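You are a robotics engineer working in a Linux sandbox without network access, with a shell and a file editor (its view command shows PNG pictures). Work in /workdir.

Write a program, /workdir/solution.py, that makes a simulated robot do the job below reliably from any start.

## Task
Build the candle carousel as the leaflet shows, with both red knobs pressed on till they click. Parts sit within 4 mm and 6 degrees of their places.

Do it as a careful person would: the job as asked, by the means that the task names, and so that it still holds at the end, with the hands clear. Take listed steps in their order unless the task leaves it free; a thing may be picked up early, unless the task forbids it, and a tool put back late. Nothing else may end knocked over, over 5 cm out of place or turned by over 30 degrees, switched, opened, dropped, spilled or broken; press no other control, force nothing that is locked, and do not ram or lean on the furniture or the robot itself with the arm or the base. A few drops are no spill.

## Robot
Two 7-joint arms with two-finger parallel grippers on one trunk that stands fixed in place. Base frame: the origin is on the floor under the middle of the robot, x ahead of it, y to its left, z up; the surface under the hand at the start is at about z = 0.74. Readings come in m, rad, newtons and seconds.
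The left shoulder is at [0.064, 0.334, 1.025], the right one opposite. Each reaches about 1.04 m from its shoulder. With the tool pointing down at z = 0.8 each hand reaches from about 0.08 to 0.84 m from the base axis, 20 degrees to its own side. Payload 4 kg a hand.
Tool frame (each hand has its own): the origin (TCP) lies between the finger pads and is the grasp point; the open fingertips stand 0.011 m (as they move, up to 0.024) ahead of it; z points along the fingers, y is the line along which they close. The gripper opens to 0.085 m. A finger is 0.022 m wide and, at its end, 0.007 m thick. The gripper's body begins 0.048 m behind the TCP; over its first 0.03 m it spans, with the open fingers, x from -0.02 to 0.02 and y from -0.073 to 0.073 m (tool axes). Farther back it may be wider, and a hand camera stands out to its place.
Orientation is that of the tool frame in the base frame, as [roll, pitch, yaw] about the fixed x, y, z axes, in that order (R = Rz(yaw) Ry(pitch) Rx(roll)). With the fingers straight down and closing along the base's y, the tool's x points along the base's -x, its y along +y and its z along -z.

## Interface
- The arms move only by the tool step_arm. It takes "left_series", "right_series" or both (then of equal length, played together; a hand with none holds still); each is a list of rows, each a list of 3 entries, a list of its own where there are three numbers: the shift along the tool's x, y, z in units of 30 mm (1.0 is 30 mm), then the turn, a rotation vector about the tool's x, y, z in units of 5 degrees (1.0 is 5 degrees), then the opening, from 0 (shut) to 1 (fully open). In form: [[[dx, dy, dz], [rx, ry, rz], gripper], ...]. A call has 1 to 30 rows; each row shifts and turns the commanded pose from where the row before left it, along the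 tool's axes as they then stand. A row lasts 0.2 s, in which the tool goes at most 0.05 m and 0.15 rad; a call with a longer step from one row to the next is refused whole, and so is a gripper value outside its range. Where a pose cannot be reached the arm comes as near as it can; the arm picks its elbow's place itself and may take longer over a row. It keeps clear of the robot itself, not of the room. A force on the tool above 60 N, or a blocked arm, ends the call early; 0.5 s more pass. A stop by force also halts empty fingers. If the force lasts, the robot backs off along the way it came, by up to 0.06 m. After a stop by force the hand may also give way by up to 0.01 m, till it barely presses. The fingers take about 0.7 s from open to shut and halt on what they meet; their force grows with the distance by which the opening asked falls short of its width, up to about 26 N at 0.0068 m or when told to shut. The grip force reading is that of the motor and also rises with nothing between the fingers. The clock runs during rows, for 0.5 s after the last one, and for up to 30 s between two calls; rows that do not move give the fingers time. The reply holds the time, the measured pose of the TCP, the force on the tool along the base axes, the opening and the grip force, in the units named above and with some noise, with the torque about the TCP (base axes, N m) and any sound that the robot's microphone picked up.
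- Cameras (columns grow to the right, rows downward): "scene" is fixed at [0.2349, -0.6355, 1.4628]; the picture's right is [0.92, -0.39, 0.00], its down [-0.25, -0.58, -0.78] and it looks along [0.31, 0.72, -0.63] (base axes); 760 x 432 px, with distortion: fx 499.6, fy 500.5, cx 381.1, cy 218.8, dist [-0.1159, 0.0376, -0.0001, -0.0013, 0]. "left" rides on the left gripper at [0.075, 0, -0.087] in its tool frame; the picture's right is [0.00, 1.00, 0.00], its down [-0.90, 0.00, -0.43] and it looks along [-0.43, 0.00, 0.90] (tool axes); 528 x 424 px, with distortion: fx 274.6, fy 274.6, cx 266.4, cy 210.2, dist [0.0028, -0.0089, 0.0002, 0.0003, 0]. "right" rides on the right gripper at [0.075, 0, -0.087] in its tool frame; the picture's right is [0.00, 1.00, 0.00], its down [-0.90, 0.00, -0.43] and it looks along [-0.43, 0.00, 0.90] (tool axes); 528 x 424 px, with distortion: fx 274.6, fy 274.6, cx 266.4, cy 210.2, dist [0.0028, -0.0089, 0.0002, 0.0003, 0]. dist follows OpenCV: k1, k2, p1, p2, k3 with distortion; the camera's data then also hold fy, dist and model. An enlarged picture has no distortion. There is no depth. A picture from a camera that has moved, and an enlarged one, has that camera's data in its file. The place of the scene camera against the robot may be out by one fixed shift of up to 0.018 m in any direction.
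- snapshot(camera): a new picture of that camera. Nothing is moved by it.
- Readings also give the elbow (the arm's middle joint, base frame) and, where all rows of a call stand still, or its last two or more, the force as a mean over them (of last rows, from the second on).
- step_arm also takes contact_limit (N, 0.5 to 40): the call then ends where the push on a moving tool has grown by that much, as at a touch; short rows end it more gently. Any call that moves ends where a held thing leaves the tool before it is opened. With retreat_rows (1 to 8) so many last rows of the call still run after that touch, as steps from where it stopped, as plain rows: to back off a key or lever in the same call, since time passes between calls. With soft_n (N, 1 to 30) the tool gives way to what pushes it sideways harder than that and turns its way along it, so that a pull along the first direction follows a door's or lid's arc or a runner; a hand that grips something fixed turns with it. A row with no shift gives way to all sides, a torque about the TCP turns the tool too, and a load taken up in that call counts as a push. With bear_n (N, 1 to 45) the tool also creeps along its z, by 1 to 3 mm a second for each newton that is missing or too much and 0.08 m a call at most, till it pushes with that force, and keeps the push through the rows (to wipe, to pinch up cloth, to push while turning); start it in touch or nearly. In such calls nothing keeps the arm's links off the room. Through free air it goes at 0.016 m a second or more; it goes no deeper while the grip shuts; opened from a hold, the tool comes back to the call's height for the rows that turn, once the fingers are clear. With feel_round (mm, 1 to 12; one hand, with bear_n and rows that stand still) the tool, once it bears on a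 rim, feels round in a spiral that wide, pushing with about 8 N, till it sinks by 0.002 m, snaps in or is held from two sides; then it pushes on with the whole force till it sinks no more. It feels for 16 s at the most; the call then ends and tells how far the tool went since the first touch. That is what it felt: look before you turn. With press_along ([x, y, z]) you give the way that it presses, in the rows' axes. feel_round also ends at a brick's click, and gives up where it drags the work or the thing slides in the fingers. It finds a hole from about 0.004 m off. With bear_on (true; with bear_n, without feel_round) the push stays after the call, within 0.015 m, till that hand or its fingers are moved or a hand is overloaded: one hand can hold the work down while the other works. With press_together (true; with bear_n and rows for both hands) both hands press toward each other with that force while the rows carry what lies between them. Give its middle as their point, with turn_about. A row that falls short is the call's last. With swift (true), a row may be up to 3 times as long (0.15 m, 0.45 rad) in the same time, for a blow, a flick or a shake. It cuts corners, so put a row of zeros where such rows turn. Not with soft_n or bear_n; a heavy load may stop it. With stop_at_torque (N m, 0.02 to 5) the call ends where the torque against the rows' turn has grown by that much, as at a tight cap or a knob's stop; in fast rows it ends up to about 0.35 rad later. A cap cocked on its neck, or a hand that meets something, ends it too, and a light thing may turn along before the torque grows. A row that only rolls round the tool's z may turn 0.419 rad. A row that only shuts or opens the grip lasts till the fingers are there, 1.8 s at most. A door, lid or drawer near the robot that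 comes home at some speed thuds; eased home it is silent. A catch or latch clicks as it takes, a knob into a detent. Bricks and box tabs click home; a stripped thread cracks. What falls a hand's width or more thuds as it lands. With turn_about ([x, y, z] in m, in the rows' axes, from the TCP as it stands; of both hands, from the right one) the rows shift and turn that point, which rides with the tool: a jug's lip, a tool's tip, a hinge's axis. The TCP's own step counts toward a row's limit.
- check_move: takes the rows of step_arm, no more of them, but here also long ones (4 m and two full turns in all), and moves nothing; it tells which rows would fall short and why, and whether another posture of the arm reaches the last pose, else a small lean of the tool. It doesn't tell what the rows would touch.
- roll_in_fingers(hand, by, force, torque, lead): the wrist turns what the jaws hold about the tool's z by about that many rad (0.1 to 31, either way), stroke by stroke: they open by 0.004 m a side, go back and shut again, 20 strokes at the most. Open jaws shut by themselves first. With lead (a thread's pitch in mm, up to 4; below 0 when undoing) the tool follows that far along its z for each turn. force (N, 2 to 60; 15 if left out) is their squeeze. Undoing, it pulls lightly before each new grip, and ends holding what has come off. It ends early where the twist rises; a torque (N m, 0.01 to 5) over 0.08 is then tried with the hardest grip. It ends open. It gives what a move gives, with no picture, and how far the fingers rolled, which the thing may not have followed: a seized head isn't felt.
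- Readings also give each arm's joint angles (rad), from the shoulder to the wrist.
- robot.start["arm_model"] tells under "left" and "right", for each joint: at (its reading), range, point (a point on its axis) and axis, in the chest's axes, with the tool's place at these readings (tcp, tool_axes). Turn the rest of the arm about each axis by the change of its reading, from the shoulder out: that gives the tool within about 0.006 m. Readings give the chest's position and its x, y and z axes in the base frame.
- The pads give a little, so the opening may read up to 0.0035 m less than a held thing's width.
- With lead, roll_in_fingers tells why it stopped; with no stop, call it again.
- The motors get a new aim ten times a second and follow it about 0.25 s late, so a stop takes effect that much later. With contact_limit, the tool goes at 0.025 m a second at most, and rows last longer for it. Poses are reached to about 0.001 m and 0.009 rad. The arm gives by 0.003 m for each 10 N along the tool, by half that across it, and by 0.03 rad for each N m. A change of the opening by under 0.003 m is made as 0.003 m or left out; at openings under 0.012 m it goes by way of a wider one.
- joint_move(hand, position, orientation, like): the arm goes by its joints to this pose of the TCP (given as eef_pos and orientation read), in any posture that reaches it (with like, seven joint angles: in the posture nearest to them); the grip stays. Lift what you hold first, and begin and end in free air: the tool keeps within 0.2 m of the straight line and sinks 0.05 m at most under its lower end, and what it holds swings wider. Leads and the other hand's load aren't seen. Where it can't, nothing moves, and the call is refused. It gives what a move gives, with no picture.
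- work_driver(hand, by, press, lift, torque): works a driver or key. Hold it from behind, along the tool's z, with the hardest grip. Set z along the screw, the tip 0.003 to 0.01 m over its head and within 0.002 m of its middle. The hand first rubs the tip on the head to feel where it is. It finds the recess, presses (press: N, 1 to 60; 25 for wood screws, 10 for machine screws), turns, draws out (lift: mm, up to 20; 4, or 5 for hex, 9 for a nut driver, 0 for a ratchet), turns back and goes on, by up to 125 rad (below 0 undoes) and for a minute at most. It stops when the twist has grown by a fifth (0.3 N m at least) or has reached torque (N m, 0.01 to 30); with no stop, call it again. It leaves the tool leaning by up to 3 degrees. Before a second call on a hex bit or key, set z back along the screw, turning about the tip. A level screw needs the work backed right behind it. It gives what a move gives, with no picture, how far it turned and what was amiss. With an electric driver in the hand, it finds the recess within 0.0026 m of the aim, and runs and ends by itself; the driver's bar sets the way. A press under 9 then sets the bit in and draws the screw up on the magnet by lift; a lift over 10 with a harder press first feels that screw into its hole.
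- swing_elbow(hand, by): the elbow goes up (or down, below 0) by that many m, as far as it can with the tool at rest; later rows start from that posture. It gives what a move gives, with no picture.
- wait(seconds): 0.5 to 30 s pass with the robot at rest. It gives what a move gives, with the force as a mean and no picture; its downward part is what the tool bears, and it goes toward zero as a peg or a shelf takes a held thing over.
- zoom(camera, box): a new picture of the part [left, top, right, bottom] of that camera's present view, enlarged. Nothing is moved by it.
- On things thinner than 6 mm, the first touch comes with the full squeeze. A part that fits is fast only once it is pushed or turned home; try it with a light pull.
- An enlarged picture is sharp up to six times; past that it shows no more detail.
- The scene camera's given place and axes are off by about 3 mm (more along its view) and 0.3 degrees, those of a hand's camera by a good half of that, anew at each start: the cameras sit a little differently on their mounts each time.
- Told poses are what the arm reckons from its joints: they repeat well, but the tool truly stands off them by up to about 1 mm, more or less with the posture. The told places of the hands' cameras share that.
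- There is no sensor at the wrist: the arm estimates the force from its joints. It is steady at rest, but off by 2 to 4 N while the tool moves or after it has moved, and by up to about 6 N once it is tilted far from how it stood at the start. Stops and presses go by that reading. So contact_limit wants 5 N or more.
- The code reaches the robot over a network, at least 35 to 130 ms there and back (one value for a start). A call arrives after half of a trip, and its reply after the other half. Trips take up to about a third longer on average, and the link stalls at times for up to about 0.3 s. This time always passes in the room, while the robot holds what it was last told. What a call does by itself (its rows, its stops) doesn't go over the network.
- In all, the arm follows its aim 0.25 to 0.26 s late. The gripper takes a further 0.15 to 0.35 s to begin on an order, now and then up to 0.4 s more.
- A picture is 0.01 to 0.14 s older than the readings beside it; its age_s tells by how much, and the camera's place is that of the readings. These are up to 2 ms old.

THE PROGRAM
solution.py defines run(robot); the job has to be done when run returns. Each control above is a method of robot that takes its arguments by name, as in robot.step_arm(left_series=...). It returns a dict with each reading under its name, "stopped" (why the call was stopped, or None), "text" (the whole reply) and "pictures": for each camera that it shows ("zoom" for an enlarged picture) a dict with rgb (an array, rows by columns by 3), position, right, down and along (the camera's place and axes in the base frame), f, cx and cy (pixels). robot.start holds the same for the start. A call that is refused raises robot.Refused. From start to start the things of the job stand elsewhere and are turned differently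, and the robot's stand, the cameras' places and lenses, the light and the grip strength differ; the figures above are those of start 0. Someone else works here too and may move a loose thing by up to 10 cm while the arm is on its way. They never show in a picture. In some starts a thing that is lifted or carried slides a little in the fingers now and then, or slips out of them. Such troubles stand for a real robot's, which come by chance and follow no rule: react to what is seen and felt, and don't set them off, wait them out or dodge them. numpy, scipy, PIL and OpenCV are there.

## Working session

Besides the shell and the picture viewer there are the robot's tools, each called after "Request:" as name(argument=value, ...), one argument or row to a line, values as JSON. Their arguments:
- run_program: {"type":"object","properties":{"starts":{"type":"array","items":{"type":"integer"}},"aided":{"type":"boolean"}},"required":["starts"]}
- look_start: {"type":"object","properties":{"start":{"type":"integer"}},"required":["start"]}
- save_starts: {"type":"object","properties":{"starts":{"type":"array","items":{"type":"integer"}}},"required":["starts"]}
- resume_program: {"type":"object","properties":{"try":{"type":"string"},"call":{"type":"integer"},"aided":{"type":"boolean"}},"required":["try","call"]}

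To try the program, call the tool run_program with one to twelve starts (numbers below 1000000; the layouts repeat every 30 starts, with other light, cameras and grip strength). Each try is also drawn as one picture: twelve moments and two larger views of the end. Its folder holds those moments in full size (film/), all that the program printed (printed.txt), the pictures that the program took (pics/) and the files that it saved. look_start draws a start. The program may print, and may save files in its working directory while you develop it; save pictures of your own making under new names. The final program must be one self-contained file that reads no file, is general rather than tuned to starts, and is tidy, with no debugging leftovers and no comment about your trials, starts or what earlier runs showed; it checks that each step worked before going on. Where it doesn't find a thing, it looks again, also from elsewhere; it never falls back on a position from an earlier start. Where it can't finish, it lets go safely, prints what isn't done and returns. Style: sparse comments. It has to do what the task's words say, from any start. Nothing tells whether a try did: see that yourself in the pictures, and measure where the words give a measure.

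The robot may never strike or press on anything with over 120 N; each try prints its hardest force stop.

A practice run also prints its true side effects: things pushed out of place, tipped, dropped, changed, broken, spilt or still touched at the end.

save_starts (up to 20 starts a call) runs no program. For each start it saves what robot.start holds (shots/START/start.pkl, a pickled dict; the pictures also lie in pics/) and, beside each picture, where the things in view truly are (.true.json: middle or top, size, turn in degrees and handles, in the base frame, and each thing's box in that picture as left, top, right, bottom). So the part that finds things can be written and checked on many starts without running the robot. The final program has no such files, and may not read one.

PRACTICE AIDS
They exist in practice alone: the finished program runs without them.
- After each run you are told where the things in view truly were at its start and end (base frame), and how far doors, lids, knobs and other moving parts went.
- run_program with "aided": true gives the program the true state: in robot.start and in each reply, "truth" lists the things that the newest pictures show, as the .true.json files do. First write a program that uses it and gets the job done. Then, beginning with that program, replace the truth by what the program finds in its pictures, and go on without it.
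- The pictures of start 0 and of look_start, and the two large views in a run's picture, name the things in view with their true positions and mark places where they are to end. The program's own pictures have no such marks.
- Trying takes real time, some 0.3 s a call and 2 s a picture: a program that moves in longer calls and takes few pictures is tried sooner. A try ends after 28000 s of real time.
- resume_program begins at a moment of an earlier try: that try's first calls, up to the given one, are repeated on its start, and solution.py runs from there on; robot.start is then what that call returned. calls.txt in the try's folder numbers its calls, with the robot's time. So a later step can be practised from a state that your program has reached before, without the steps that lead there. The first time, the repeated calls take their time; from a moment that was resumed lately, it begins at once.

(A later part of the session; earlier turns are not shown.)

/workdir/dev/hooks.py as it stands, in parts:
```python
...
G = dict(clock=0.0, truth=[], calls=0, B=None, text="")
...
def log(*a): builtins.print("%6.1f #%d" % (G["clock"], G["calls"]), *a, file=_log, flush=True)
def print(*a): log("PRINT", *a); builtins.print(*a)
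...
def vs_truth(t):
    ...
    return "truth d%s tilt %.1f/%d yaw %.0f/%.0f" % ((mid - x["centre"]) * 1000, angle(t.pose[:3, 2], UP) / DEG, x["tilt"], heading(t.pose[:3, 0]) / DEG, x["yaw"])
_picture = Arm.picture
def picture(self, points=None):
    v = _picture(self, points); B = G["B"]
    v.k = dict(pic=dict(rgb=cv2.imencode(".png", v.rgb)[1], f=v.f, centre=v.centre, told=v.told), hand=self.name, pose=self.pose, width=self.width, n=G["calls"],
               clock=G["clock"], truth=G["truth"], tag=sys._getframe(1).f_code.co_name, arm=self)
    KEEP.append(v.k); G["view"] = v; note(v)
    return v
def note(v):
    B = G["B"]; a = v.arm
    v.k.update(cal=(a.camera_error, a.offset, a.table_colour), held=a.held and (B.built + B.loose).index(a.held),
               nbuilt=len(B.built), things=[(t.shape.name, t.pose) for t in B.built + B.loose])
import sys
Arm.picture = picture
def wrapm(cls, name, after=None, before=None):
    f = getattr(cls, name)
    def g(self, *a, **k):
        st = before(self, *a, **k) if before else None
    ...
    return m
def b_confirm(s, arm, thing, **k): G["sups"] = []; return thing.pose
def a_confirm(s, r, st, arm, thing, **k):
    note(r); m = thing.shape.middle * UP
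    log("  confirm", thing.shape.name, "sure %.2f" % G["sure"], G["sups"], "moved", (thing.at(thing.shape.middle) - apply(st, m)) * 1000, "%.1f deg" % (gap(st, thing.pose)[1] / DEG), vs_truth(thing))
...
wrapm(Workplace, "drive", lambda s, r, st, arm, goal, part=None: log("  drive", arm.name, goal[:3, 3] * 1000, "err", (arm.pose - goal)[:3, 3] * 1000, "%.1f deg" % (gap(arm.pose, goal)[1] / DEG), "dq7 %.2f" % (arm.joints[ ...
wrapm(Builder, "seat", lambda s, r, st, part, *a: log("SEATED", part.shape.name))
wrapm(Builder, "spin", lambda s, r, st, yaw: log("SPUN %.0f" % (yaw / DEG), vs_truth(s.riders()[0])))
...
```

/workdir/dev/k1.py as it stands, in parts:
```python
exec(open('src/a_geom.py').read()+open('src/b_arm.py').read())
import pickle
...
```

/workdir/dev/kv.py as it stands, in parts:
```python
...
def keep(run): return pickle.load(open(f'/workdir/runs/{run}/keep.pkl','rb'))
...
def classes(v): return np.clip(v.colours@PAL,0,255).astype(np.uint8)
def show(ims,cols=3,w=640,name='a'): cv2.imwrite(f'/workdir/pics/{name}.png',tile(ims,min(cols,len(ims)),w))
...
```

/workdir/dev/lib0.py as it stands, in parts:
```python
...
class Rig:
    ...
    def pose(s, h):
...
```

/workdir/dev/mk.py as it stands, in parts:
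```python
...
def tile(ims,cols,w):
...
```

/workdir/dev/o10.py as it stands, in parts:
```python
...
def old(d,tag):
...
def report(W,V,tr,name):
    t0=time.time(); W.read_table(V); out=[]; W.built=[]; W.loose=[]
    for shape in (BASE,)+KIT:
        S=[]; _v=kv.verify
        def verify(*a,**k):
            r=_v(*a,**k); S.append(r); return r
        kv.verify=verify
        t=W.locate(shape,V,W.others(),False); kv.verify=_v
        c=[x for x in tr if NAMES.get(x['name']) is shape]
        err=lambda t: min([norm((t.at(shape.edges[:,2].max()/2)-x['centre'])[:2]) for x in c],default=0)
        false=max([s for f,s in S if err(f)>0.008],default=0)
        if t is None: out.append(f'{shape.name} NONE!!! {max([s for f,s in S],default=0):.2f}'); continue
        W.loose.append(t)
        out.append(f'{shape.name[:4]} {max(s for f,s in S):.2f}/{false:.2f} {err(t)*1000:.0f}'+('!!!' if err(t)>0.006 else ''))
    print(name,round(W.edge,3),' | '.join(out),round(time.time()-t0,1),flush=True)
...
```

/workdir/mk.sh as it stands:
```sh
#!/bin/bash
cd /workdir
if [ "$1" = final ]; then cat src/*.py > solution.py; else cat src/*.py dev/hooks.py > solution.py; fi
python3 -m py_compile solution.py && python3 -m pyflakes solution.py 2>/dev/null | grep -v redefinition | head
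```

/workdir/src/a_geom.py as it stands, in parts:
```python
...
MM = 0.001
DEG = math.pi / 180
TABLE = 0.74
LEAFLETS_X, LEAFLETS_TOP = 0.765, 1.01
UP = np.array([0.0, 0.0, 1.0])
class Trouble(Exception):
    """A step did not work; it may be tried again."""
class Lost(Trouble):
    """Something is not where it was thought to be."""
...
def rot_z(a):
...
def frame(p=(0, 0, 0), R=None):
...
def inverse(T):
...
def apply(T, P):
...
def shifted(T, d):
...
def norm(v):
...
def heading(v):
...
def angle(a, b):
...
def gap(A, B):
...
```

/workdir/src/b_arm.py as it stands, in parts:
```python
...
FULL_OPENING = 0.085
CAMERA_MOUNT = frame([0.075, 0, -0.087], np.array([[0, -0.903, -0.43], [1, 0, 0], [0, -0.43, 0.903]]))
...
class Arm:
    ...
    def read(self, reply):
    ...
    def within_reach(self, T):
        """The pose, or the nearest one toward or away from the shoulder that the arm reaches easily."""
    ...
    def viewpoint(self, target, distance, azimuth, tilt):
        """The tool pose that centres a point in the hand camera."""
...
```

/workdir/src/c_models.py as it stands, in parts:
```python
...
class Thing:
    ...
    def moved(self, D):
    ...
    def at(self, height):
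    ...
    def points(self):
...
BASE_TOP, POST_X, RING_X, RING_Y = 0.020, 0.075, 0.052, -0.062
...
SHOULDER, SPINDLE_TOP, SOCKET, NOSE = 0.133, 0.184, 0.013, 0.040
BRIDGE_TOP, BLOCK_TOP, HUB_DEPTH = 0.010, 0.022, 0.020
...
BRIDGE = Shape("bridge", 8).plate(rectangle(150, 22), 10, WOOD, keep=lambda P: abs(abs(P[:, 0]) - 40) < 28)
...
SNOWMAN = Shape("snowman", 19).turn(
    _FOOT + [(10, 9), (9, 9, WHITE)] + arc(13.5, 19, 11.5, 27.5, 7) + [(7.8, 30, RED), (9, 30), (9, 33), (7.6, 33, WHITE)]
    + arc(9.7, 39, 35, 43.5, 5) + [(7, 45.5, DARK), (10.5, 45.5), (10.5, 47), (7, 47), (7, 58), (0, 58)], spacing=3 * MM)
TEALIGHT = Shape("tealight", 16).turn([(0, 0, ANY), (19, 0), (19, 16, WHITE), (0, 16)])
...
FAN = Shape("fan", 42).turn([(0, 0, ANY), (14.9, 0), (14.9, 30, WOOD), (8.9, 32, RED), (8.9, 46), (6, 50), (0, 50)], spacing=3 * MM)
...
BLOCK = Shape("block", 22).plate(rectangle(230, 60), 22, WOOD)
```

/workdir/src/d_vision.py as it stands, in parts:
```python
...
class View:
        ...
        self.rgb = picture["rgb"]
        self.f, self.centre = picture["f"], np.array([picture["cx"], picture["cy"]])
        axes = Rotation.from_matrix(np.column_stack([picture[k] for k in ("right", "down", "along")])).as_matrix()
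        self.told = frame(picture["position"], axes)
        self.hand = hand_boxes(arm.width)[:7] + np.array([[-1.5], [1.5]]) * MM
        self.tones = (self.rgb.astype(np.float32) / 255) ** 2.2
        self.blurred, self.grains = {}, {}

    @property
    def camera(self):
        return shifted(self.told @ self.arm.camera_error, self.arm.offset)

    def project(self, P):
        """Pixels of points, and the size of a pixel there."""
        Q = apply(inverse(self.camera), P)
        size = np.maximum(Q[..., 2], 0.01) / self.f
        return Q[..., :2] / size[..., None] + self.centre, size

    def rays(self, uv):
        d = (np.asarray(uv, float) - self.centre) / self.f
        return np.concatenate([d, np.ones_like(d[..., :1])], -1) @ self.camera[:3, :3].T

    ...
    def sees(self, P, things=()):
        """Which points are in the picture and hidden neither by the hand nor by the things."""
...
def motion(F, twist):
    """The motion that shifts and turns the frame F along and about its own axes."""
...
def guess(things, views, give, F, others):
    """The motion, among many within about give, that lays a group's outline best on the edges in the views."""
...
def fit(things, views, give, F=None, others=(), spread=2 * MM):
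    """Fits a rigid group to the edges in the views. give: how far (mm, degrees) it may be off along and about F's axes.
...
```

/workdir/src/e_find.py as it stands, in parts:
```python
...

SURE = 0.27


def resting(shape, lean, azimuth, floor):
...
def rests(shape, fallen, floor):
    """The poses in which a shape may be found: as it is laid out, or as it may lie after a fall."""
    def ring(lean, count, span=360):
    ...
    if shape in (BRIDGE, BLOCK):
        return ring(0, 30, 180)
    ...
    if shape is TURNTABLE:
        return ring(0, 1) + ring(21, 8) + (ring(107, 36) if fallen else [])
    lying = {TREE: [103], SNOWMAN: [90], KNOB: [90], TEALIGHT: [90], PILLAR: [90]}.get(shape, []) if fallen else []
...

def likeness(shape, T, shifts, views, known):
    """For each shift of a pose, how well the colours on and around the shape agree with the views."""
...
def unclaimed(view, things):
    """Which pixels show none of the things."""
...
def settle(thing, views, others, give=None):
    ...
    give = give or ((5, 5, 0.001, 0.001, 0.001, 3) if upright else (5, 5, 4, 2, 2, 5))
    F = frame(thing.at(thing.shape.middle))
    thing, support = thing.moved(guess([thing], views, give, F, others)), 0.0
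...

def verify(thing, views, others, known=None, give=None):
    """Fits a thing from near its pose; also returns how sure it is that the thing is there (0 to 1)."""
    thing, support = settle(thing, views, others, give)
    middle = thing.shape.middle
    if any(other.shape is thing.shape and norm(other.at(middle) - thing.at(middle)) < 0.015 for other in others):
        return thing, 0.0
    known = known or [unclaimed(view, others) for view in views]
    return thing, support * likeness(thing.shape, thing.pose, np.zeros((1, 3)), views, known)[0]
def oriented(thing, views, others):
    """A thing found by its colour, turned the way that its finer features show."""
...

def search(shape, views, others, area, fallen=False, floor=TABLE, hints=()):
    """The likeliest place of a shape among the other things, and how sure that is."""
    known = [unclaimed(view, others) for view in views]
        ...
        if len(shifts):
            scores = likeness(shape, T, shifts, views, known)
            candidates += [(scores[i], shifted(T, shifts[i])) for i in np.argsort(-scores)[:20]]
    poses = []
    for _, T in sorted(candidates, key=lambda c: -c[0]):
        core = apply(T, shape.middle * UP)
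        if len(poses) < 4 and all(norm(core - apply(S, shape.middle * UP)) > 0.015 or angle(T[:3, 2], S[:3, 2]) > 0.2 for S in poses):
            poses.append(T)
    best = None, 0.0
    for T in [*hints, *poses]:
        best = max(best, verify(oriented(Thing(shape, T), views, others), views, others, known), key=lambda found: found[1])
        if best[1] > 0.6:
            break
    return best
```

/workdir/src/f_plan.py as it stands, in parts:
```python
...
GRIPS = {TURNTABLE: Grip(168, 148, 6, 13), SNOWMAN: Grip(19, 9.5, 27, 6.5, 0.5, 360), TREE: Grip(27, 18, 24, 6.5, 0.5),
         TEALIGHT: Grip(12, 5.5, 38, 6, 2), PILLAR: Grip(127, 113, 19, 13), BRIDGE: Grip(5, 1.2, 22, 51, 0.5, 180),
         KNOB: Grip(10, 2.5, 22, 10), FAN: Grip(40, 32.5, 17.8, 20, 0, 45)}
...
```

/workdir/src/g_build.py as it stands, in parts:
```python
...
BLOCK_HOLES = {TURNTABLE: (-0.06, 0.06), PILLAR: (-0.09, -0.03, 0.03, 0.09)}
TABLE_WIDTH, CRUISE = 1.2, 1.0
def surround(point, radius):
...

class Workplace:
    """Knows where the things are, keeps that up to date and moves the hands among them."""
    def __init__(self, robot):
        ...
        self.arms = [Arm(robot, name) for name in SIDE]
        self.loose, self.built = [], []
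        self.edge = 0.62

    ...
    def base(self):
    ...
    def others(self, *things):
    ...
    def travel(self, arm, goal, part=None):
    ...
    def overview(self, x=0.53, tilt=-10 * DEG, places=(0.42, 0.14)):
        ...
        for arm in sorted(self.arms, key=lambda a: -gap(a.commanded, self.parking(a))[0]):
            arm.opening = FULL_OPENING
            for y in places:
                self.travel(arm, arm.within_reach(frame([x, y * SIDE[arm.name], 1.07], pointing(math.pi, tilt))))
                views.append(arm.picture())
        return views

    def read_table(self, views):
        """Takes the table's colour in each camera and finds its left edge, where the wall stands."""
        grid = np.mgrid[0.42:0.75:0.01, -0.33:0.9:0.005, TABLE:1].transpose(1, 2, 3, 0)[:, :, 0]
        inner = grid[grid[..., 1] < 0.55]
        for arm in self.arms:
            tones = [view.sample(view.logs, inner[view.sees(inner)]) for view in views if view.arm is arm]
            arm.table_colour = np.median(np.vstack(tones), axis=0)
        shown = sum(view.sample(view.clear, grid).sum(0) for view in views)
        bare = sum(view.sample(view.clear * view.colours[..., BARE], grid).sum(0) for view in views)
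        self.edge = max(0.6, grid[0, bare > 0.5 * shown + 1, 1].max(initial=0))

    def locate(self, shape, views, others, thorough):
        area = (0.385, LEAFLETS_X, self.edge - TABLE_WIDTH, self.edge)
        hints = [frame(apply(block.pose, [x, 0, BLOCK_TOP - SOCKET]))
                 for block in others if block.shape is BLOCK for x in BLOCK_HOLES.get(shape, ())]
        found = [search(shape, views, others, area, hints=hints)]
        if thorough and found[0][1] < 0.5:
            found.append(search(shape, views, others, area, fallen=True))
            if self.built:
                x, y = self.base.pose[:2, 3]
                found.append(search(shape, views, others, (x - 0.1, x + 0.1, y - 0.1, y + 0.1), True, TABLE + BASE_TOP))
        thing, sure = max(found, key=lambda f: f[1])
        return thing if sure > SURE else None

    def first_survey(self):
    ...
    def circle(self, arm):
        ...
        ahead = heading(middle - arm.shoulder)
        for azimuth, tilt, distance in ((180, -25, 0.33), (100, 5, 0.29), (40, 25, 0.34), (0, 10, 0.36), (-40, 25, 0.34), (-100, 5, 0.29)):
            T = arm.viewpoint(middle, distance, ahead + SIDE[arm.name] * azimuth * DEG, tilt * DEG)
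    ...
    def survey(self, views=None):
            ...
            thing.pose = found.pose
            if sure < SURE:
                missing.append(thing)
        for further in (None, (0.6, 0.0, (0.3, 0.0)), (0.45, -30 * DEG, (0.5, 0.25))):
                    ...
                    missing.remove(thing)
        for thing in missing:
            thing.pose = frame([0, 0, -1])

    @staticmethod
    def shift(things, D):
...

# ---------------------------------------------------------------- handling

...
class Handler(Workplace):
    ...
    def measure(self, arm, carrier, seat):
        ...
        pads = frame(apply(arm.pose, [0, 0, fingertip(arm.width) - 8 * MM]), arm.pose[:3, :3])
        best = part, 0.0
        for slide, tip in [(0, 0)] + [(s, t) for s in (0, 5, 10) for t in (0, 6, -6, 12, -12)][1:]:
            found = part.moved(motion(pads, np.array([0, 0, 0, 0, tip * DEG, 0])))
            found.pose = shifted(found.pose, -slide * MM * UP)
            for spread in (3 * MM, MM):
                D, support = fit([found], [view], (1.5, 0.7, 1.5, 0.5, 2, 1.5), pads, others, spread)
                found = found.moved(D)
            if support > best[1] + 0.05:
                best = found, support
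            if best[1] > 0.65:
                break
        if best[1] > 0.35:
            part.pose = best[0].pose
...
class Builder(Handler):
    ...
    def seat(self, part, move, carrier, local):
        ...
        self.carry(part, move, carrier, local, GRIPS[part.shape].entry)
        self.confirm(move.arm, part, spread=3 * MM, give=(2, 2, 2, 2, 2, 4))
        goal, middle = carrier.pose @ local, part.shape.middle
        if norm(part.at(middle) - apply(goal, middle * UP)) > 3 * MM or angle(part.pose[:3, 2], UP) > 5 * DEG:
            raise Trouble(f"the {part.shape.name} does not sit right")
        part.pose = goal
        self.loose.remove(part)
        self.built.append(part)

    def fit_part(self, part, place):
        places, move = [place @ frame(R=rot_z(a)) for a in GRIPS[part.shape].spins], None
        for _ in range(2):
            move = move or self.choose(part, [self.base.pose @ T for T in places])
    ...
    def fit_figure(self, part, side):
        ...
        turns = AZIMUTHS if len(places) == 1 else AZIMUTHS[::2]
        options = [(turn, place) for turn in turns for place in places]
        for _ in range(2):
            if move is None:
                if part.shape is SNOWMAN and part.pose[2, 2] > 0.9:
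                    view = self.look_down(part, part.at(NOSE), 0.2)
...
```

```bash
cd /workdir/dev && python3 - <<'E'
from kv import *
for k in keep('010_start4'):
    t=[x for x in k['truth'] if 'turntable' in x['name']]
    if t: print(k['n'],round(k['clock'],1),k['tag'],k['hand'],t[0]['centre'],t[0].get('tilt'),t[0].get('yaw'))
E
grep -v "joints allow" ../runs/010_start4/log.txt | grep -v drive | sed -n 18,80p | cut -c1-200
```

```text
9 19.7 overview right [0.473, -0.202, 0.832] 0 95.0
11 22.5 overview right [0.473, -0.202, 0.832] 0 95.0
16 29.2 overview left [0.473, -0.202, 0.832] 0 95.0
18 32.0 overview left [0.473, -0.202, 0.832] 0 95.0
23 42.0 circle right [0.473, -0.202, 0.832] 0 95.0
26 46.5 circle right [0.473, -0.202, 0.832] 0 95.0
28 49.5 circle right [0.473, -0.202, 0.832] 0 95.0
32 60.1 circle right [0.473, -0.202, 0.832] 0 95.0
34 63.1 circle right [0.473, -0.202, 0.832] 0 95.0
38 71.6 circle left [0.473, -0.202, 0.832] 0 95.0
41 76.1 circle left [0.473, -0.202, 0.832] 0 95.0
44 80.1 circle left [0.473, -0.202, 0.832] 0 95.0
48 90.6 circle left [0.473, -0.202, 0.832] 0 95.0
50 93.7 circle left [0.473, -0.202, 0.832] 0 95.0
53 110.2 confirm left [0.506, -0.168, 0.83] 1 96.0
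57 117.0 overview left [0.5, -0.164, 0.81] 0 96.0
60 120.8 overview left [0.493, -0.163, 0.81] 0 95.0
65 127.5 overview right [0.484, -0.16, 0.81] 0 95.0
68 131.1 overview right [0.479, -0.159, 0.81] 0 95.0
73 150.9 confirm left [0.451, -0.148, 0.81] 0 93.0
76 156.8 overview left [0.442, -0.145, 0.81] 0 93.0
78 159.7 overview left [0.438, -0.142, 0.81] 0 93.0
82 165.4 overview right [0.438, -0.133, 0.81] 0 92.0
85 169.0 overview right [0.438, -0.128, 0.81] 0 92.0
90 190.6 confirm left [0.438, -0.096, 0.81] 0 90.0
94 199.9 overview left [0.438, -0.083, 0.81] 0 89.0
97 203.5 overview left [0.438, -0.078, 0.81] 0 89.0
101 209.2 overview right [0.438, -0.071, 0.81] 0 88.0
104 213.0 overview right [0.438, -0.065, 0.81] 0 88.0
109 231.2 confirm left [0.438, -0.039, 0.81] 0 86.0
112 236.4 overview left [0.438, -0.031, 0.81] 0 86.0
115 240.2 overview left [0.438, -0.025, 0.81] 0 85.0
120 246.9 overview right [0.438, -0.016, 0.81] 0 85.0
122 249.8 overview right [0.438, -0.013, 0.81] 0 84.0
127 267.7 confirm left [0.438, 0.01, 0.81] 0 83.0
131 273.8 overview left [0.438, 0.017, 0.81] 0 82.0
134 277.3 overview left [0.438, 0.022, 0.81] 0 82.0
138 283.1 overview right [0.437, 0.03, 0.81] 0 81.0
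140 285.7 overview right [0.437, 0.034, 0.81] 0 81.0
144 304.1 confirm left [0.437, 0.057, 0.81] 0 80.0
  93.7 #50   cal right [-0.8 -0.4 -1.2] [-2.1  0.3  0.3] [ 1.7 -0.9 -0. ]
  93.7 #50 plan turntable left tilt 15 cost 0.06 goal 15 cpu 0.1
 110.2 #53    ! confirm the turntable is not where it was expected
 110.2 #53    ! seat the turntable is not where it was expected
 110.2 #53 PRINT the turntable is not where it was expected; trying again
 131.1 #68   survey base [621.   81.4 740. ] tilt 0
 131.1 #68   survey fan [660.4 422.  740. ] tilt 0
 131.1 #68   survey block [ 688.7 -225.8  740. ] tilt 0
 131.1 #68   survey turntable [ 485.  -161.2  731.6] tilt 1
 131.1 #68   survey pillar [ 688.7 -315.7  749. ] tilt 0
 131.1 #68   survey pillar [ 688.7 -255.8  749. ] tilt 0
 131.1 #68   survey bridge [474.6 452.7 740. ] tilt 0
 131.1 #68   survey tealight [544.4 260.  740. ] tilt 0
 131.1 #68   survey tealight [453.  36. 740.] tilt 0
 131.1 #68   survey snowman [494.7 -88.4 740. ] tilt 0
 131.1 #68   survey tree [ 575.6 -365.5  740. ] tilt 0
 131.1 #68   survey knob [ 560.7 -224.4  740. ] tilt 0
 131.1 #68   survey knob [ 427.3 -296.   740. ] tilt 0
 131.1 #68   edge 0.76
 131.1 #68 plan turntable left tilt -0 cost 0.00 goal 3 cpu 0.1
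 150.9 #73    ! confirm the turntable is not where it was expected
 150.9 #73    ! seat the turntable is not where it was expected
 150.9 #73 PRINT the turntable is not where it was expected; trying again
 169.0 #85   survey base [621.1  81.5 739.8] tilt 0
 169.0 #85   survey fan [660.4 422.1 740. ] tilt 0
 169.0 #85   survey block [ 688.7 -225.8  740. ] tilt 0
 169.0 #85   survey turntable [ 447.7 -126.6  738.8] tilt 6
 169.0 #85   survey pillar [ 688.8 -315.5  749. ] tilt 0
 169.0 #85   survey pillar [ 688.8 -255.6  749. ] tilt 0
 169.0 #85   survey bridge [474.7 452.8 740. ] tilt 0
 169.0 #85   survey tealight [544.6 260.1 740. ] tilt 0
 169.0 #85   survey tealight [453.1  36.1 740. ] tilt 0
 169.0 #85   survey snowman [494.8 -88.4 740. ] tilt 0
 169.0 #85   survey tree [ 575.8 -365.3  740. ] tilt 0
 169.0 #85   survey knob [ 560.7 -224.4  740. ] tilt 0
 169.0 #85   survey knob [ 427.5 -295.8  740. ] tilt 0
 169.0 #85   edge 0.76
 169.0 #85 plan turntable left tilt -0 cost 0.01 goal 3 cpu 0.2
 190.6 #90    ! confirm the turntable is not where it was expected
 190.6 #90    ! seat the turntable is not where it was expected
 190.6 #90 PRINT the turntable is not where it was expected; trying again
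 213.0 #104   survey base [620.9  81.6 740.2] tilt 0
 213.0 #104   survey fan [660.2 422.  740. ] tilt 0
 213.0 #104   survey block [ 688.8 -225.7  740. ] tilt 0
 213.0 #104   survey turntable [445.  -69.2 735.6] tilt 0
 213.0 #104   survey pillar [ 689.  -315.4  749. ] tilt 0
 213.0 #104   survey pillar [ 689.  -255.5  749. ] tilt 0
 213.0 #104   survey bridge [474.5 452.8 740. ] tilt 0
 213.0 #104   survey tealight [544.4 260.2 740. ] tilt 0
 213.0 #104   survey tealight [453.1  36.2 740. ] tilt 0
 213.0 #104   survey snowman [497.9 -87.3 740. ] tilt 0
 213.0 #104   survey tree [ 575.7 -365.3  740. ] tilt 0
 213.0 #104   survey knob [ 560.8 -224.2  740. ] tilt 0
 213.0 #104   survey knob [ 427.4 -296.   740. ] tilt 0
 213.0 #104   edge 0.76
 213.0 #104 plan turntable left tilt -0 cost 0.00 goal 14 cpu 0.3
 231.2 #109    ! confirm the turntable is not where it was expected
 231.2 #109    ! seat the turntable is not where it was expected
 231.2 #109 PRINT the turntable is not where it was expected; trying again
 249.8 #122   survey base [620.8  81.6 739.7] tilt 0
 249.8 #122   survey fan [660.1 422.  740. ] tilt 0
 249.8 #122   survey block [ 688.6 -225.9  740. ] tilt 0
 249.8 #122   survey turntable [442.8 -23.  734.9] tilt 1
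```

```bash
cd /workdir && python3 - <<'E'
import re
def sub(f,a,b):
    s=open(f).read(); assert s.count(a)==1,(f,a,s.count(a)); open(f,'w').write(s.replace(a,b))
B='src/b_arm.py'; E='src/e_find.py'; G='src/g_build.py'
sub(B,'''    def picture(self, points=None):
        """An enlarged picture that takes in the points, or the whole view."""
        lens = self.robot.start["pictures"][self.name]
        height, width = lens["rgb"].shape[:2]
        low, high = np.zeros(2), np.array([width, height], float)
        if points is not None:
            P = apply(inverse(self.pose @ CAMERA_MOUNT), points)
            uv = lens["f"] * P[:, :2] / np.maximum(P[:, 2:], 0.02) + [lens["cx"], lens["cy"]]
            uv = np.clip(uv, 0, high)
            half = high / 2 * np.clip((np.ptp(uv, axis=0) / high).max(), 1 / 6, 1)
            middle = np.clip((uv.min(0) + uv.max(0)) / 2, half, high - half)
            low, high = middle - half, middle + half
        box = [int(round(v)) for v in (*low, *high)]
        return View(self.robot.zoom(camera=self.name, box=box)["pictures"]["zoom"], self)
''','''    def tile(self, low, high):
        """An enlarged picture of a part of the view, given in shares of its width and height."""
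        size = np.array(self.robot.start["pictures"][self.name]["rgb"].shape[1::-1])
        box = [int(round(v)) for v in (*(low * size), *(high * size))]
        return View(self.robot.zoom(camera=self.name, box=box)["pictures"]["zoom"], self)

    def picture(self, points):
        """An enlarged picture that takes in the points."""
        lens = self.robot.start["pictures"][self.name]
        P = apply(inverse(self.pose @ CAMERA_MOUNT), points)
        uv = lens["f"] * P[:, :2] / np.maximum(P[:, 2:], 0.02) + [lens["cx"], lens["cy"]]
        uv = np.clip(uv / lens["rgb"].shape[1::-1], 0, 1)
        half = max(np.ptp(uv, axis=0).max(), 1 / 6) / 2
        middle = np.clip((uv.min(0) + uv.max(0)) / 2, half, 1 - half)
        return self.tile(middle - half, middle + half)
''')
sub(G,"views.append(arm.picture())","views += [arm.tile((left, 0), (left + 0.625, 0.625)) for left in (0, 0.375)]")
sub('dev/hooks.py','''_picture = Arm.picture
def picture(self, points=None):
    v = _picture(self, points); B = G["B"]''','''_picture = Arm.tile
def picture(self, low, high):
    v = _picture(self, low, high); B = G["B"]
    fr = sys._getframe(1)
    while fr.f_code.co_name in ("picture", "<listcomp>"): fr = fr.f_back''')
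sub('dev/hooks.py','tag=sys._getframe(1).f_code.co_name','tag=fr.f_code.co_name')
sub('dev/hooks.py','Arm.picture = picture','Arm.tile = picture')
E
cd dev && OMP_NUM_THREADS=1 python3 - <<'E'
import o10,kv
from kv import *
W=Workplace.__new__(Workplace)
tr,V,W.arms=o10.old('/workdir/runs/009_start7','tile')
o10.report(W,V,tr,'7')
c=[x for x in tr if 'snowman' in x['name']][0]; print(c)
S=Thing(SNOWMAN,frame([c['centre'][0],c['centre'][1],TABLE]))
oth=[t for t in W.loose if t.shape is not SNOWMAN]
f,s=verify(S,V,oth); print(s,f.pose[:3,3])
known=[unclaimed(v,oth) for v in V]
print(likeness(SNOWMAN,f.pose,np.zeros((1,3)),V,known))
ims=[]
for v in V:
    if v.sees(S.at(0.02)[None])[0]:
        uv=v.project(S.at(0.03))[0].astype(int); x0,y0=max(0,uv[0]-60),max(0,uv[1]-60)
        ims+= [cv2.resize(im[y0:y0+120,x0:x0+120],(360,360)) for im in (v.rgb[...,::-1],classes(v))]
show(ims,4,360)
E
```

```text
7 0.61 base 0.77/0.00 0 | fan 0.73/0.00 1 | bloc 0.65/0.00 1 | turn 0.70/0.09 1 | pill 0.39/0.08 1 | pill 0.38/0.08 1 | brid 0.81/0.00 1 | teal 0.73/0.00 1 | teal 0.55/0.19 1 | snow 0.29/0.29 422!!! | tree 0.69/0.00 1 | knob 0.80/0.00 0 | knob 0.80/0.00 1 28.7
{'name': 'turned snowman', 'centre': [0.593, -0.2, 0.769], 'size': [0.027, 0.027, 0.058], 'yaw': 96.0, 'tilt': 0, 'foot_top_z': [0.74, 0.798]}
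0.5052859641603603 [ 0.59 -0.2   0.74]
[0.57]
```

View /workdir/pics/a.png

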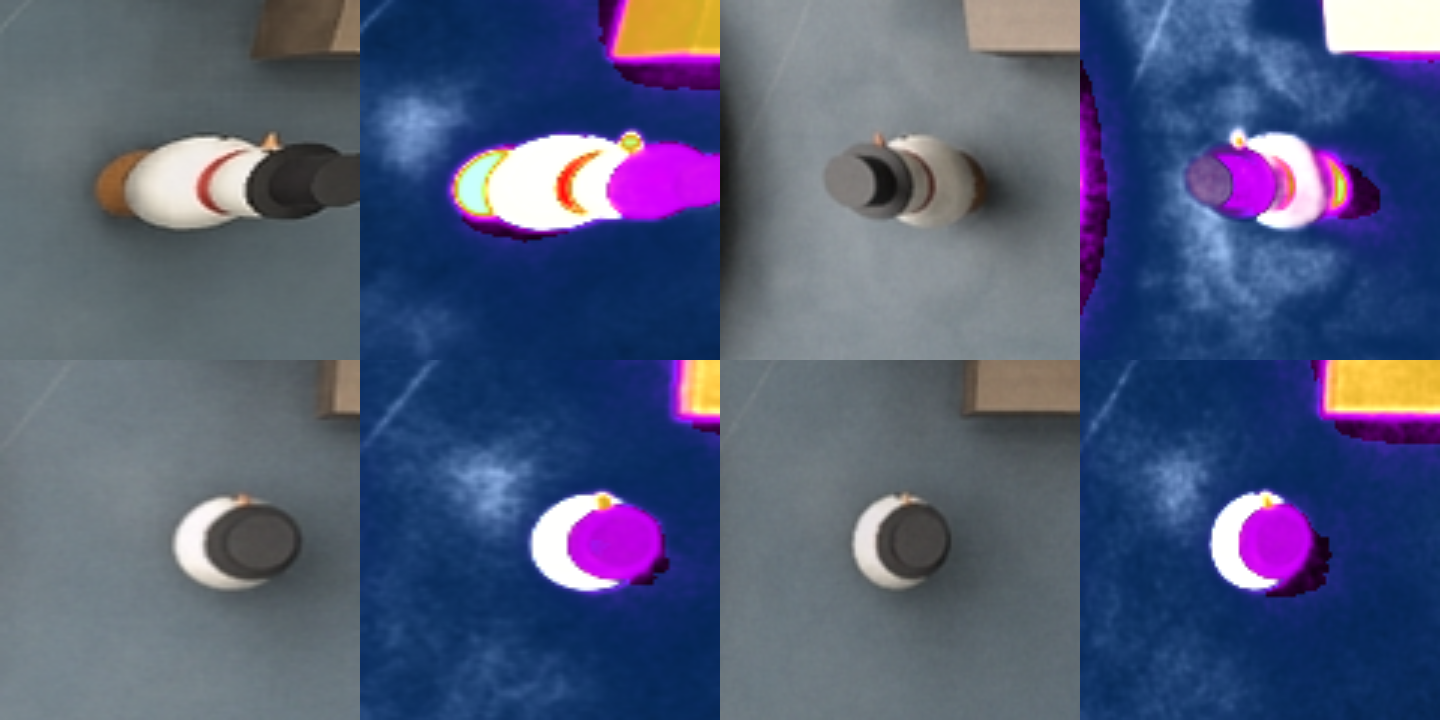

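```bash
cd /workdir && cat > /tmp/ed.py <<'E'
def sub(f,a,b):
    f='/workdir/'+f
    s=open(f).read(); assert s.count(a)==1,(f,a,s.count(a)); open(f,'w').write(s.replace(a,b))
A='src/a_geom.py'; B='src/b_arm.py'; C='src/c_models.py'; D='src/d_vision.py'; E='src/e_find.py'; F='src/f_plan.py'; G='src/g_build.py'; H='dev/hooks.py'
E
PYTHONPATH=/tmp python3 - <<'E'
from ed import *
sub(E,'''SURE = 0.27
''','''SURE = 0.27
SURE_FROM_AFAR = {SNOWMAN: 0.35, TEALIGHT: 0.4, BLOCK: 0.36}
''')
sub(E,'''        return ring(0, 1) + ring(21, 8) + (ring(107, 36) if fallen else [])''',
'''        return ring(0, 1) + ring(21, 8) + [frame((floor - 0.02) * UP)] + (ring(107, 36) if fallen else [])''')
sub(E,'''def search(shape, views, others, area, fallen=False, floor=TABLE, hints=()):
    """The likeliest place of a shape among the other things, and how sure that is."""''',
'''def search(shape, views, others, area, fallen=False, floor=TABLE, hints=(), ruled_out=()):
    """The likeliest place of a shape among the other things, and how sure that is."""''')
sub(E,'''            scores = likeness(shape, T, shifts, views, known)
            candidates += [(scores[i], shifted(T, shifts[i])) for i in np.argsort(-scores)[:20]]
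    poses = []
    for _, T in sorted(candidates, key=lambda c: -c[0]):
        core = apply(T, shape.middle * UP)
        if len(poses) < 4 and all(norm(core - apply(S, shape.middle * UP)) > 0.015 or angle(T[:3, 2], S[:3, 2]) > 0.2 for S in poses):
            poses.append(T)
    best = None, 0.0
    for T in [*hints, *poses]:
        best = max(best, verify(oriented(Thing(shape, T), views, others), views, others, known), key=lambda found: found[1])
        if best[1] > 0.6:
            break
    return best
''','''            scores = likeness(shape, T, shifts, views, known)
            for _ in range(6):
                i = scores.argmax()
                candidates.append((scores[i], shifted(T, shifts[i])))
                scores[np.linalg.norm(shifts - shifts[i], axis=1) < 0.015] = 0
    candidates.sort(key=lambda c: -c[0])
    best, tried = (None, 0.0), []
    for score, T in [(1.0, T) for T in hints] + candidates:
        thing = Thing(shape, T)
        if score < max(best[1], SURE) or best[1] > 0.6 or len(tried) >= 8 + len(hints):
            break
        if not any(apart(thing, other) < 0.015 and angle(T[:3, 2], other.pose[:3, 2]) < 0.2 for other in tried):
            tried.append(thing)
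            found, sure = verify(oriented(thing, views, others), views, others, known)
            if sure > best[1] and not coincides(found, ruled_out):
                best = found, sure
    return best
''')
sub(E,'''    middle = thing.shape.middle
    if any(other.shape is thing.shape and norm(other.at(middle) - thing.at(middle)) < 0.015 for other in others):
        return thing, 0.0
''','''    if coincides(thing, others):
        return thing, 0.0
''')
sub(E,'''def verify(thing''','''def apart(a, b):
    return norm(a.middle - b.middle)


def coincides(thing, others):
    return any(other.shape is thing.shape and apart(thing, other) < 0.012 for other in others)


def verify(thing''')
sub(E,"F = frame(thing.at(thing.shape.middle))","F = frame(thing.middle)")
sub(C,'''    @property
    def points(self):''','''    @property
    def middle(self):
        return self.at(self.shape.middle)

    @property
    def points(self):''')
sub(G,'''        self.loose, self.built = [], []
''','''        self.loose, self.built, self.ruled_out = [], [], []
''')
sub(G,'''    def locate(self, shape, views, others, thorough):
        area = (0.385, LEAFLETS_X, self.edge - TABLE_WIDTH, self.edge)
        hints = [frame(apply(block.pose, [x, 0, BLOCK_TOP - SOCKET]))
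                 for block in others if block.shape is BLOCK for x in BLOCK_HOLES.get(shape, ())]
        found = [search(shape, views, others, area, hints=hints)]
        if thorough and found[0][1] < 0.5:
            found.append(search(shape, views, others, area, fallen=True))
            if self.built:
                x, y = self.base.pose[:2, 3]
                found.append(search(shape, views, others, (x - 0.1, x + 0.1, y - 0.1, y + 0.1), True, TABLE + BASE_TOP))
        thing, sure = max(found, key=lambda f: f[1])
        return thing if sure > SURE else None
''','''    def locate(self, shape, views, others, thorough, area=None):
        """Searches the table for a shape; if thorough, also fallen over or lying on the base."""
        area = area or (0.385, LEAFLETS_X, self.edge - TABLE_WIDTH, self.edge)
        hints = [frame(apply(block.pose, [x, 0, BLOCK_TOP - SOCKET]))
                 for block in others if block.shape is BLOCK for x in BLOCK_HOLES.get(shape, ())]
        found = [search(shape, views, others, area, hints=hints, ruled_out=self.ruled_out)]
        if thorough and found[0][1] < 0.5:
            for where, floor in ((area, TABLE), (square(self.base.middle, 0.1), TABLE + BASE_TOP)):
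                found.append(search(shape, views, others, where, True, floor, ruled_out=self.ruled_out))
        thing, sure = max(found, key=lambda f: f[1])
        return thing if sure > SURE_FROM_AFAR.get(shape, SURE) else None
''')
sub(G,'''class Workplace:''','''def square(point, radius):
    return point[0] - radius, point[0] + radius, point[1] - radius, point[1] + radius


class Workplace:''')
sub(G,'''(40, 25, 0.34), (0, 10, 0.36), (-40, 25, 0.34)''','''(40, 25, 0.34), (-40, 25, 0.34)''')
sub(G,'''            if sure < SURE:
                missing.append(thing)''','''            if sure < SURE or coincides(found, self.ruled_out):
                missing.append(thing)''')
sub(G,'''        for thing in missing:
            thing.pose = frame([0, 0, -1])
''','''        for thing in missing:
            thing.pose = frame([0, 0, -1])
            self.ruled_out = [other for other in self.ruled_out if other.shape is not thing.shape]
''')
sub(G,'''        arm.opening = FULL_OPENING
        self.travel(arm, T)
        return self.confirm(arm, thing)

    def confirm(self, arm, thing, **options):
        """Checks in a close picture that a thing is where it was thought to be, and corrects its pose."""
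        view = arm.picture(np.vstack([thing.points, surround(thing.at(thing.shape.middle), 0.035)]))
        found, sure = verify(thing, [view], self.others(thing), **options)
        if sure < SURE:
            raise Lost(f"the {thing.shape.name} is not where it was expected")
        thing.pose = found.pose
        return view
''','''        arm.opening = FULL_OPENING
        self.travel(arm, T)
        return self.confirm(arm, thing)

    def confirm(self, arm, thing, give=None):
        """Checks in a close picture that a thing is where it was thought to be, and corrects its pose."""
        view = arm.picture(np.vstack([thing.points, surround(thing.middle, 0.035)]))
        found, sure = verify(thing, [view], self.others(thing), give=give)
        if sure < SURE:
            if thing in self.loose:
                self.look_round(arm, thing)
            raise Lost(f"the {thing.shape.name} is not where it was expected")
        thing.pose = found.pose
        return view

    def look_round(self, arm, thing):
        """Draws back and looks for a thing near the place where it was missed."""
        spot, before = np.append(thing.middle[:2], TABLE), Thing(thing.shape, thing.pose)
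        T = arm.viewpoint(spot, 0.4, heading(-arm.commanded[:3, 0]), -10 * DEG)
        arm.opening = FULL_OPENING
        self.travel(arm, arm.within_reach(shifted(T, min(0, 1.08 - T[2, 3]) * UP)))
        view = arm.picture(surround(spot, 0.17))
        found = self.locate(thing.shape, [view], self.others(thing), False, square(spot, 0.12))
        if found:
            thing.pose = found.pose
            if apart(found, before) < 4 * MM:
                self.ruled_out += [found] if coincides(found, self.doubted) else []
                self.doubted.append(found)
            raise Trouble(f"the {thing.shape.name} is not where it was expected")
''')
E
```

```text
(no output)
```

```bash
cd /workdir && PYTHONPATH=/tmp python3 - <<'E'
from ed import *
s=open(G).read()
a=s.index('    def look_round'); b=s.index('# ---------------------------------------------------------------- handling')
s=s[:a]+'''    def look_round(self, arm, thing):
        """Draws back and looks for a thing near the place where it was missed; returns whether it is found."""
        spot = np.append(thing.middle[:2], TABLE)
        T = arm.viewpoint(spot, 0.38, heading(-arm.commanded[:3, 0]), -10 * DEG)
        arm.opening = FULL_OPENING
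        self.travel(arm, arm.within_reach(shifted(T, min(0, 1.08 - T[2, 3]) * UP)))
        view = arm.picture(surround(spot, 0.16))
        found = self.locate(thing.shape, [view], self.others(thing), False, square(spot, 0.12))
        if found:
            thing.pose = found.pose
        else:
            self.ruled_out.append(Thing(thing.shape, thing.pose))
        return found is not None


'''+s[b:]
open(G,'w').write(s)
sub(G,'''            if thing in self.loose:
                self.look_round(arm, thing)
            raise Lost(f"the {thing.shape.name} is not where it was expected")
''','''            near = thing in self.loose and self.look_round(arm, thing)
            raise (Trouble if near else Lost)(f"the {thing.shape.name} is not where it was expected")
''')
sub(G,'''        best = part, 0.0
        for slide, tip in [(0, 0)] + [(s, t) for s in (0, 5, 10) for t in (0, 6, -6, 12, -12)][1:]:
            found = part.moved(motion(pads, np.array([0, 0, 0, 0, tip * DEG, 0])))
            found.pose = shifted(found.pose, -slide * MM * UP)
            for spread in (3 * MM, MM):
                D, support = fit([found], [view], (1.5, 0.7, 1.5, 0.5, 2, 1.5), pads, others, spread)
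                found = found.moved(D)
            if support > best[1] + 0.05:
                best = found, support
            if best[1] > 0.65:
                break
''','''        best = part, 0.0
        for slid in (None, (2, 0.5, 3, 0.5, 4, 2), (4, 0.5, 7, 0.5, 10, 3)):
            found = part.moved(guess([part], [view], slid, pads, others)) if slid else part
            for spread in (2.5 * MM, MM):
                D, support = fit([found], [view], (1.5, 0.7, 1.5, 0.5, 2, 1.5), pads, others, spread)
                found = found.moved(D)
            if support > best[1] + 0.05:
                best = found, support
            if best[1] > 0.75:
                break
''')
sub(G,'''        self.confirm(move.arm, part, spread=3 * MM, give=(2, 2, 2, 2, 2, 4))
        goal, middle = carrier.pose @ local, part.shape.middle
        if norm(part.at(middle) - apply(goal, middle * UP)) > 3 * MM or angle(part.pose[:3, 2], UP) > 5 * DEG:
            raise Trouble(f"the {part.shape.name} does not sit right")
        part.pose = goal
        self.loose.remove(part)
        self.built.append(part)

    def fit_part(self, part, place):
        places, move = [place @ frame(R=rot_z(a)) for a in GRIPS[part.shape].spins], None
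''','''        self.confirm(move.arm, part, (2, 2, 2, 2, 2, 4))
        if not self.accept(part, [carrier.pose @ local]):
            raise Trouble(f"the {part.shape.name} does not sit right")

    def accept(self, part, goals):
        """Counts a part as built if it is at one of the goals."""
        goal = min(goals, key=lambda T: gap(T, part.pose)[1])
        turn = gap(goal, part.pose)[1] if part.shape in (SNOWMAN, BRIDGE, FAN) else angle(part.pose[:3, 2], UP)
        if apart(part, Thing(part.shape, goal)) > 3 * MM or turn > 5 * DEG:
            return False
        part.pose = goal
        self.loose.remove(part)
        self.built.append(part)
        return True

    def fit_part(self, part, place):
        places, move = [place @ frame(R=rot_z(a)) for a in GRIPS[part.shape].spins], None
        if self.accept(part, [self.base.pose @ T for T in places]):
            return
''')
sub(G,'''        options = [(turn, place) for turn in turns for place in places]
''','''        options = [(turn, place) for turn in turns for place in places]
        if self.accept(part, [turntable.pose @ T for T in places]):
            return
''')
sub(H,'def b_confirm(s, arm, thing, **k)','def b_confirm(s, arm, thing, *a)')
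sub(H,'def a_confirm(s, r, st, arm, thing, **k)','def a_confirm(s, r, st, arm, thing, *a)')
sub(H,'wrapm(Builder, "seat", lambda s, r, st, part, *a: log("SEATED", part.shape.name))','''wrapm(Builder, "accept", lambda s, r, st, part, *a: log("SEATED", part.shape.name) if r else None)
wrapm(Builder, "seat")
wrapm(Workplace, "look_round", lambda s, r, st, arm, t: (note(G["view"]), log("  look_round", r, t.shape.name, t.pose[:3, 3] * 1000, vs_truth(t))))''')
E
./mk.sh; cd dev; OMP_NUM_THREADS=1 python3 o10.py '?' & OMP_NUM_THREADS=1 python3 o10.py '1?' ; wait
```

```text
Traceback (most recent call last):
  File "/workdir/dev/o10.py", line 39, in <module>
    tr,V,W.arms=old(d,'tile'); report(W,V,tr,d[-7:])
                               ~~~~~~^^^^^^^^^^^^^^^
  File "/workdir/dev/o10.py", line 21, in report
    t=W.locate(shape,V,W.others(),False); kv.verify=_v
  File "<string>", line 1152, in locate
AttributeError: 'Workplace' object has no attribute 'ruled_out'
Traceback (most recent call last):
  File "/workdir/dev/o10.py", line 39, in <module>
    tr,V,W.arms=old(d,'tile'); report(W,V,tr,d[-7:])
                               ~~~~~~^^^^^^^^^^^^^^^
  File "/workdir/dev/o10.py", line 21, in report
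    t=W.locate(shape,V,W.others(),False); kv.verify=_v
  File "<string>", line 1152, in locate
AttributeError: 'Workplace' object has no attribute 'ruled_out'
```

```bash
cd /workdir/dev; sed -i 's/W.built=\[\]; W.loose=\[\]/W.built=[]; W.loose=[]; W.ruled_out=[]/' o10.py; OMP_NUM_THREADS=1 python3 o10.py '?' & OMP_NUM_THREADS=1 python3 o10.py '1?' ; wait; wc -l ../solution.py
```

```text
start10 0.71 base 0.70/0.00 0 | fan 0.58/0.00 1 | bloc 0.44/0.29 1 | turn 0.65/0.09 1 | pill 0.46/0.07 0 | pill 0.36/0.08 0 | brid 0.55/0.19 1 | teal 0.73/0.00 1 | teal 0.51/0.35 1 | snow 0.53/0.31 0 | tree 0.67/0.00 1 | knob 0.85/0.00 1 | knob 0.84/0.00 0 32.1
_start2 0.81 base 0.76/0.00 0 | fan 0.66/0.00 0 | bloc 0.62/0.00 1 | turn 0.73/0.09 1 | pill 0.46/0.11 1 | pill 0.35/0.11 0 | brid 0.83/0.00 1 | teal 0.64/0.00 1 | teal 0.72/0.00 1 | snow 0.56/0.23 0 | tree 0.73/0.00 0 | knob 0.86/0.00 1 | knob 0.82/0.00 0 36.7
start13 0.76 base 0.77/0.00 0 | fan 0.68/0.00 0 | bloc 0.65/0.00 1 | turn 0.62/0.62 34!!! | pill 0.48/0.01 2 | pill 0.35/0.16 1 | brid 0.80/0.00 1 | teal 0.72/0.00 0 | teal 0.75/0.00 1 | snow 0.57/0.00 0 | tree 0.70/0.00 0 | knob 0.85/0.00 1 | knob 0.79/0.00 1 23.4
_start3 0.76 base 0.77/0.00 0 | fan 0.67/0.00 1 | bloc 0.43/0.34 1 | turn 0.43/0.07 1 | pill 0.43/0.14 1 | pill 0.31/0.14 1 | brid 0.81/0.00 1 | teal 0.62/0.00 0 | teal 0.84/0.00 0 | snow 0.53/0.26 1 | tree 0.66/0.00 1 | knob 0.83/0.00 1 | knob 0.62/0.00 0 28.1
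start14 0.66 base 0.75/0.00 0 | fan 0.70/0.00 0 | bloc 0.51/0.32 0 | turn 0.70/0.09 0 | pill 0.40/0.13 0 | pill 0.33/0.13 0 | brid 0.80/0.00 0 | teal 0.68/0.00 0 | teal 0.54/0.28 1 | snow 0.45/0.24 0 | tree 0.61/0.00 0 | knob 0.85/0.00 1 | knob 0.72/0.00 1 29.5
_start4 0.76 base 0.79/0.00 0 | fan 0.68/0.00 0 | bloc 0.67/0.00 0 | turn 0.75/0.07 1 | pill 0.50/0.01 0 | pill 0.43/0.01 0 | brid 0.80/0.00 1 | teal 0.77/0.00 1 | teal 0.59/0.37 1 | snow 0.55/0.27 0 | tree 0.61/0.00 1 | knob 0.78/0.00 1 | knob 0.68/0.00 1 33.8
start16 0.61 base 0.78/0.00 0 | fan 0.69/0.00 0 | bloc 0.59/0.35 1 | turn 0.75/0.10 1 | pill 0.48/0.03 1 | pill 0.36/0.11 0 | brid 0.81/0.00 1 | teal 0.73/0.00 1 | teal 0.71/0.00 1 | snow 0.61/0.00 1 | tree 0.70/0.00 2 | knob 0.74/0.00 1 | knob 0.80/0.00 1 30.5
_start6 0.71 base 0.75/0.00 0 | fan 0.72/0.00 1 | bloc 0.68/0.00 1 | turn 0.75/0.09 0 | pill 0.48/0.21 0 | pill 0.39/0.07 0 | brid 0.77/0.00 1 | teal 0.70/0.00 1 | teal 0.59/0.33 0 | snow 0.51/0.26 0 | tree 0.57/0.00 0 | knob 0.92/0.00 1 | knob 0.61/0.00 1 31.6
start19 0.71 base 0.70/0.00 0 | fan 0.66/0.00 1 | bloc 0.56/0.35 0 | turn 0.73/0.08 1 | pill 0.37/0.13 0 | pill 0.36/0.13 0 | brid 0.77/0.00 0 | teal 0.69/0.00 1 | teal 0.71/0.00 1 | snow 0.50/0.27 1 | tree 0.69/0.00 0 | knob 0.69/0.00 1 | knob 0.62/0.00 0 29.3
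_start7 0.61 base 0.77/0.00 0 | fan 0.73/0.00 1 | bloc 0.65/0.00 1 | turn 0.70/0.09 1 | pill 0.39/0.08 1 | pill 0.38/0.08 1 | brid 0.81/0.00 1 | teal 0.73/0.00 1 | teal 0.55/0.31 1 | snowman NONE!!! 0.29 | tree 0.69/0.00 1 | knob 0.80/0.00 0 | knob 0.80/0.00 1 27.4
_start8 0.76 base 0.79/0.00 0 | fan 0.72/0.00 1 | bloc 0.69/0.00 1 | turn 0.74/0.08 1 | pill 0.47/0.10 1 | pill 0.44/0.11 0 | brid 0.76/0.00 1 | teal 0.63/0.00 1 | teal 0.57/0.36 1 | snow 0.55/0.29 0 | tree 0.61/0.00 1 | knob 0.81/0.00 1 | knob 0.65/0.00 1 25.1
_start9 0.61 base 0.77/0.00 0 | fan 0.72/0.00 0 | bloc 0.45/0.34 0 | turn 0.67/0.08 1 | pill 0.40/0.10 1 | pill 0.34/0.10 1 | brid 0.76/0.00 0 | teal 0.71/0.00 0 | teal 0.55/0.30 2 | snow 0.50/0.23 1 | tree 0.66/0.00 0 | knob 0.64/0.00 1 | knob 0.75/0.00 0 24.0
1681 ../solution.py
```

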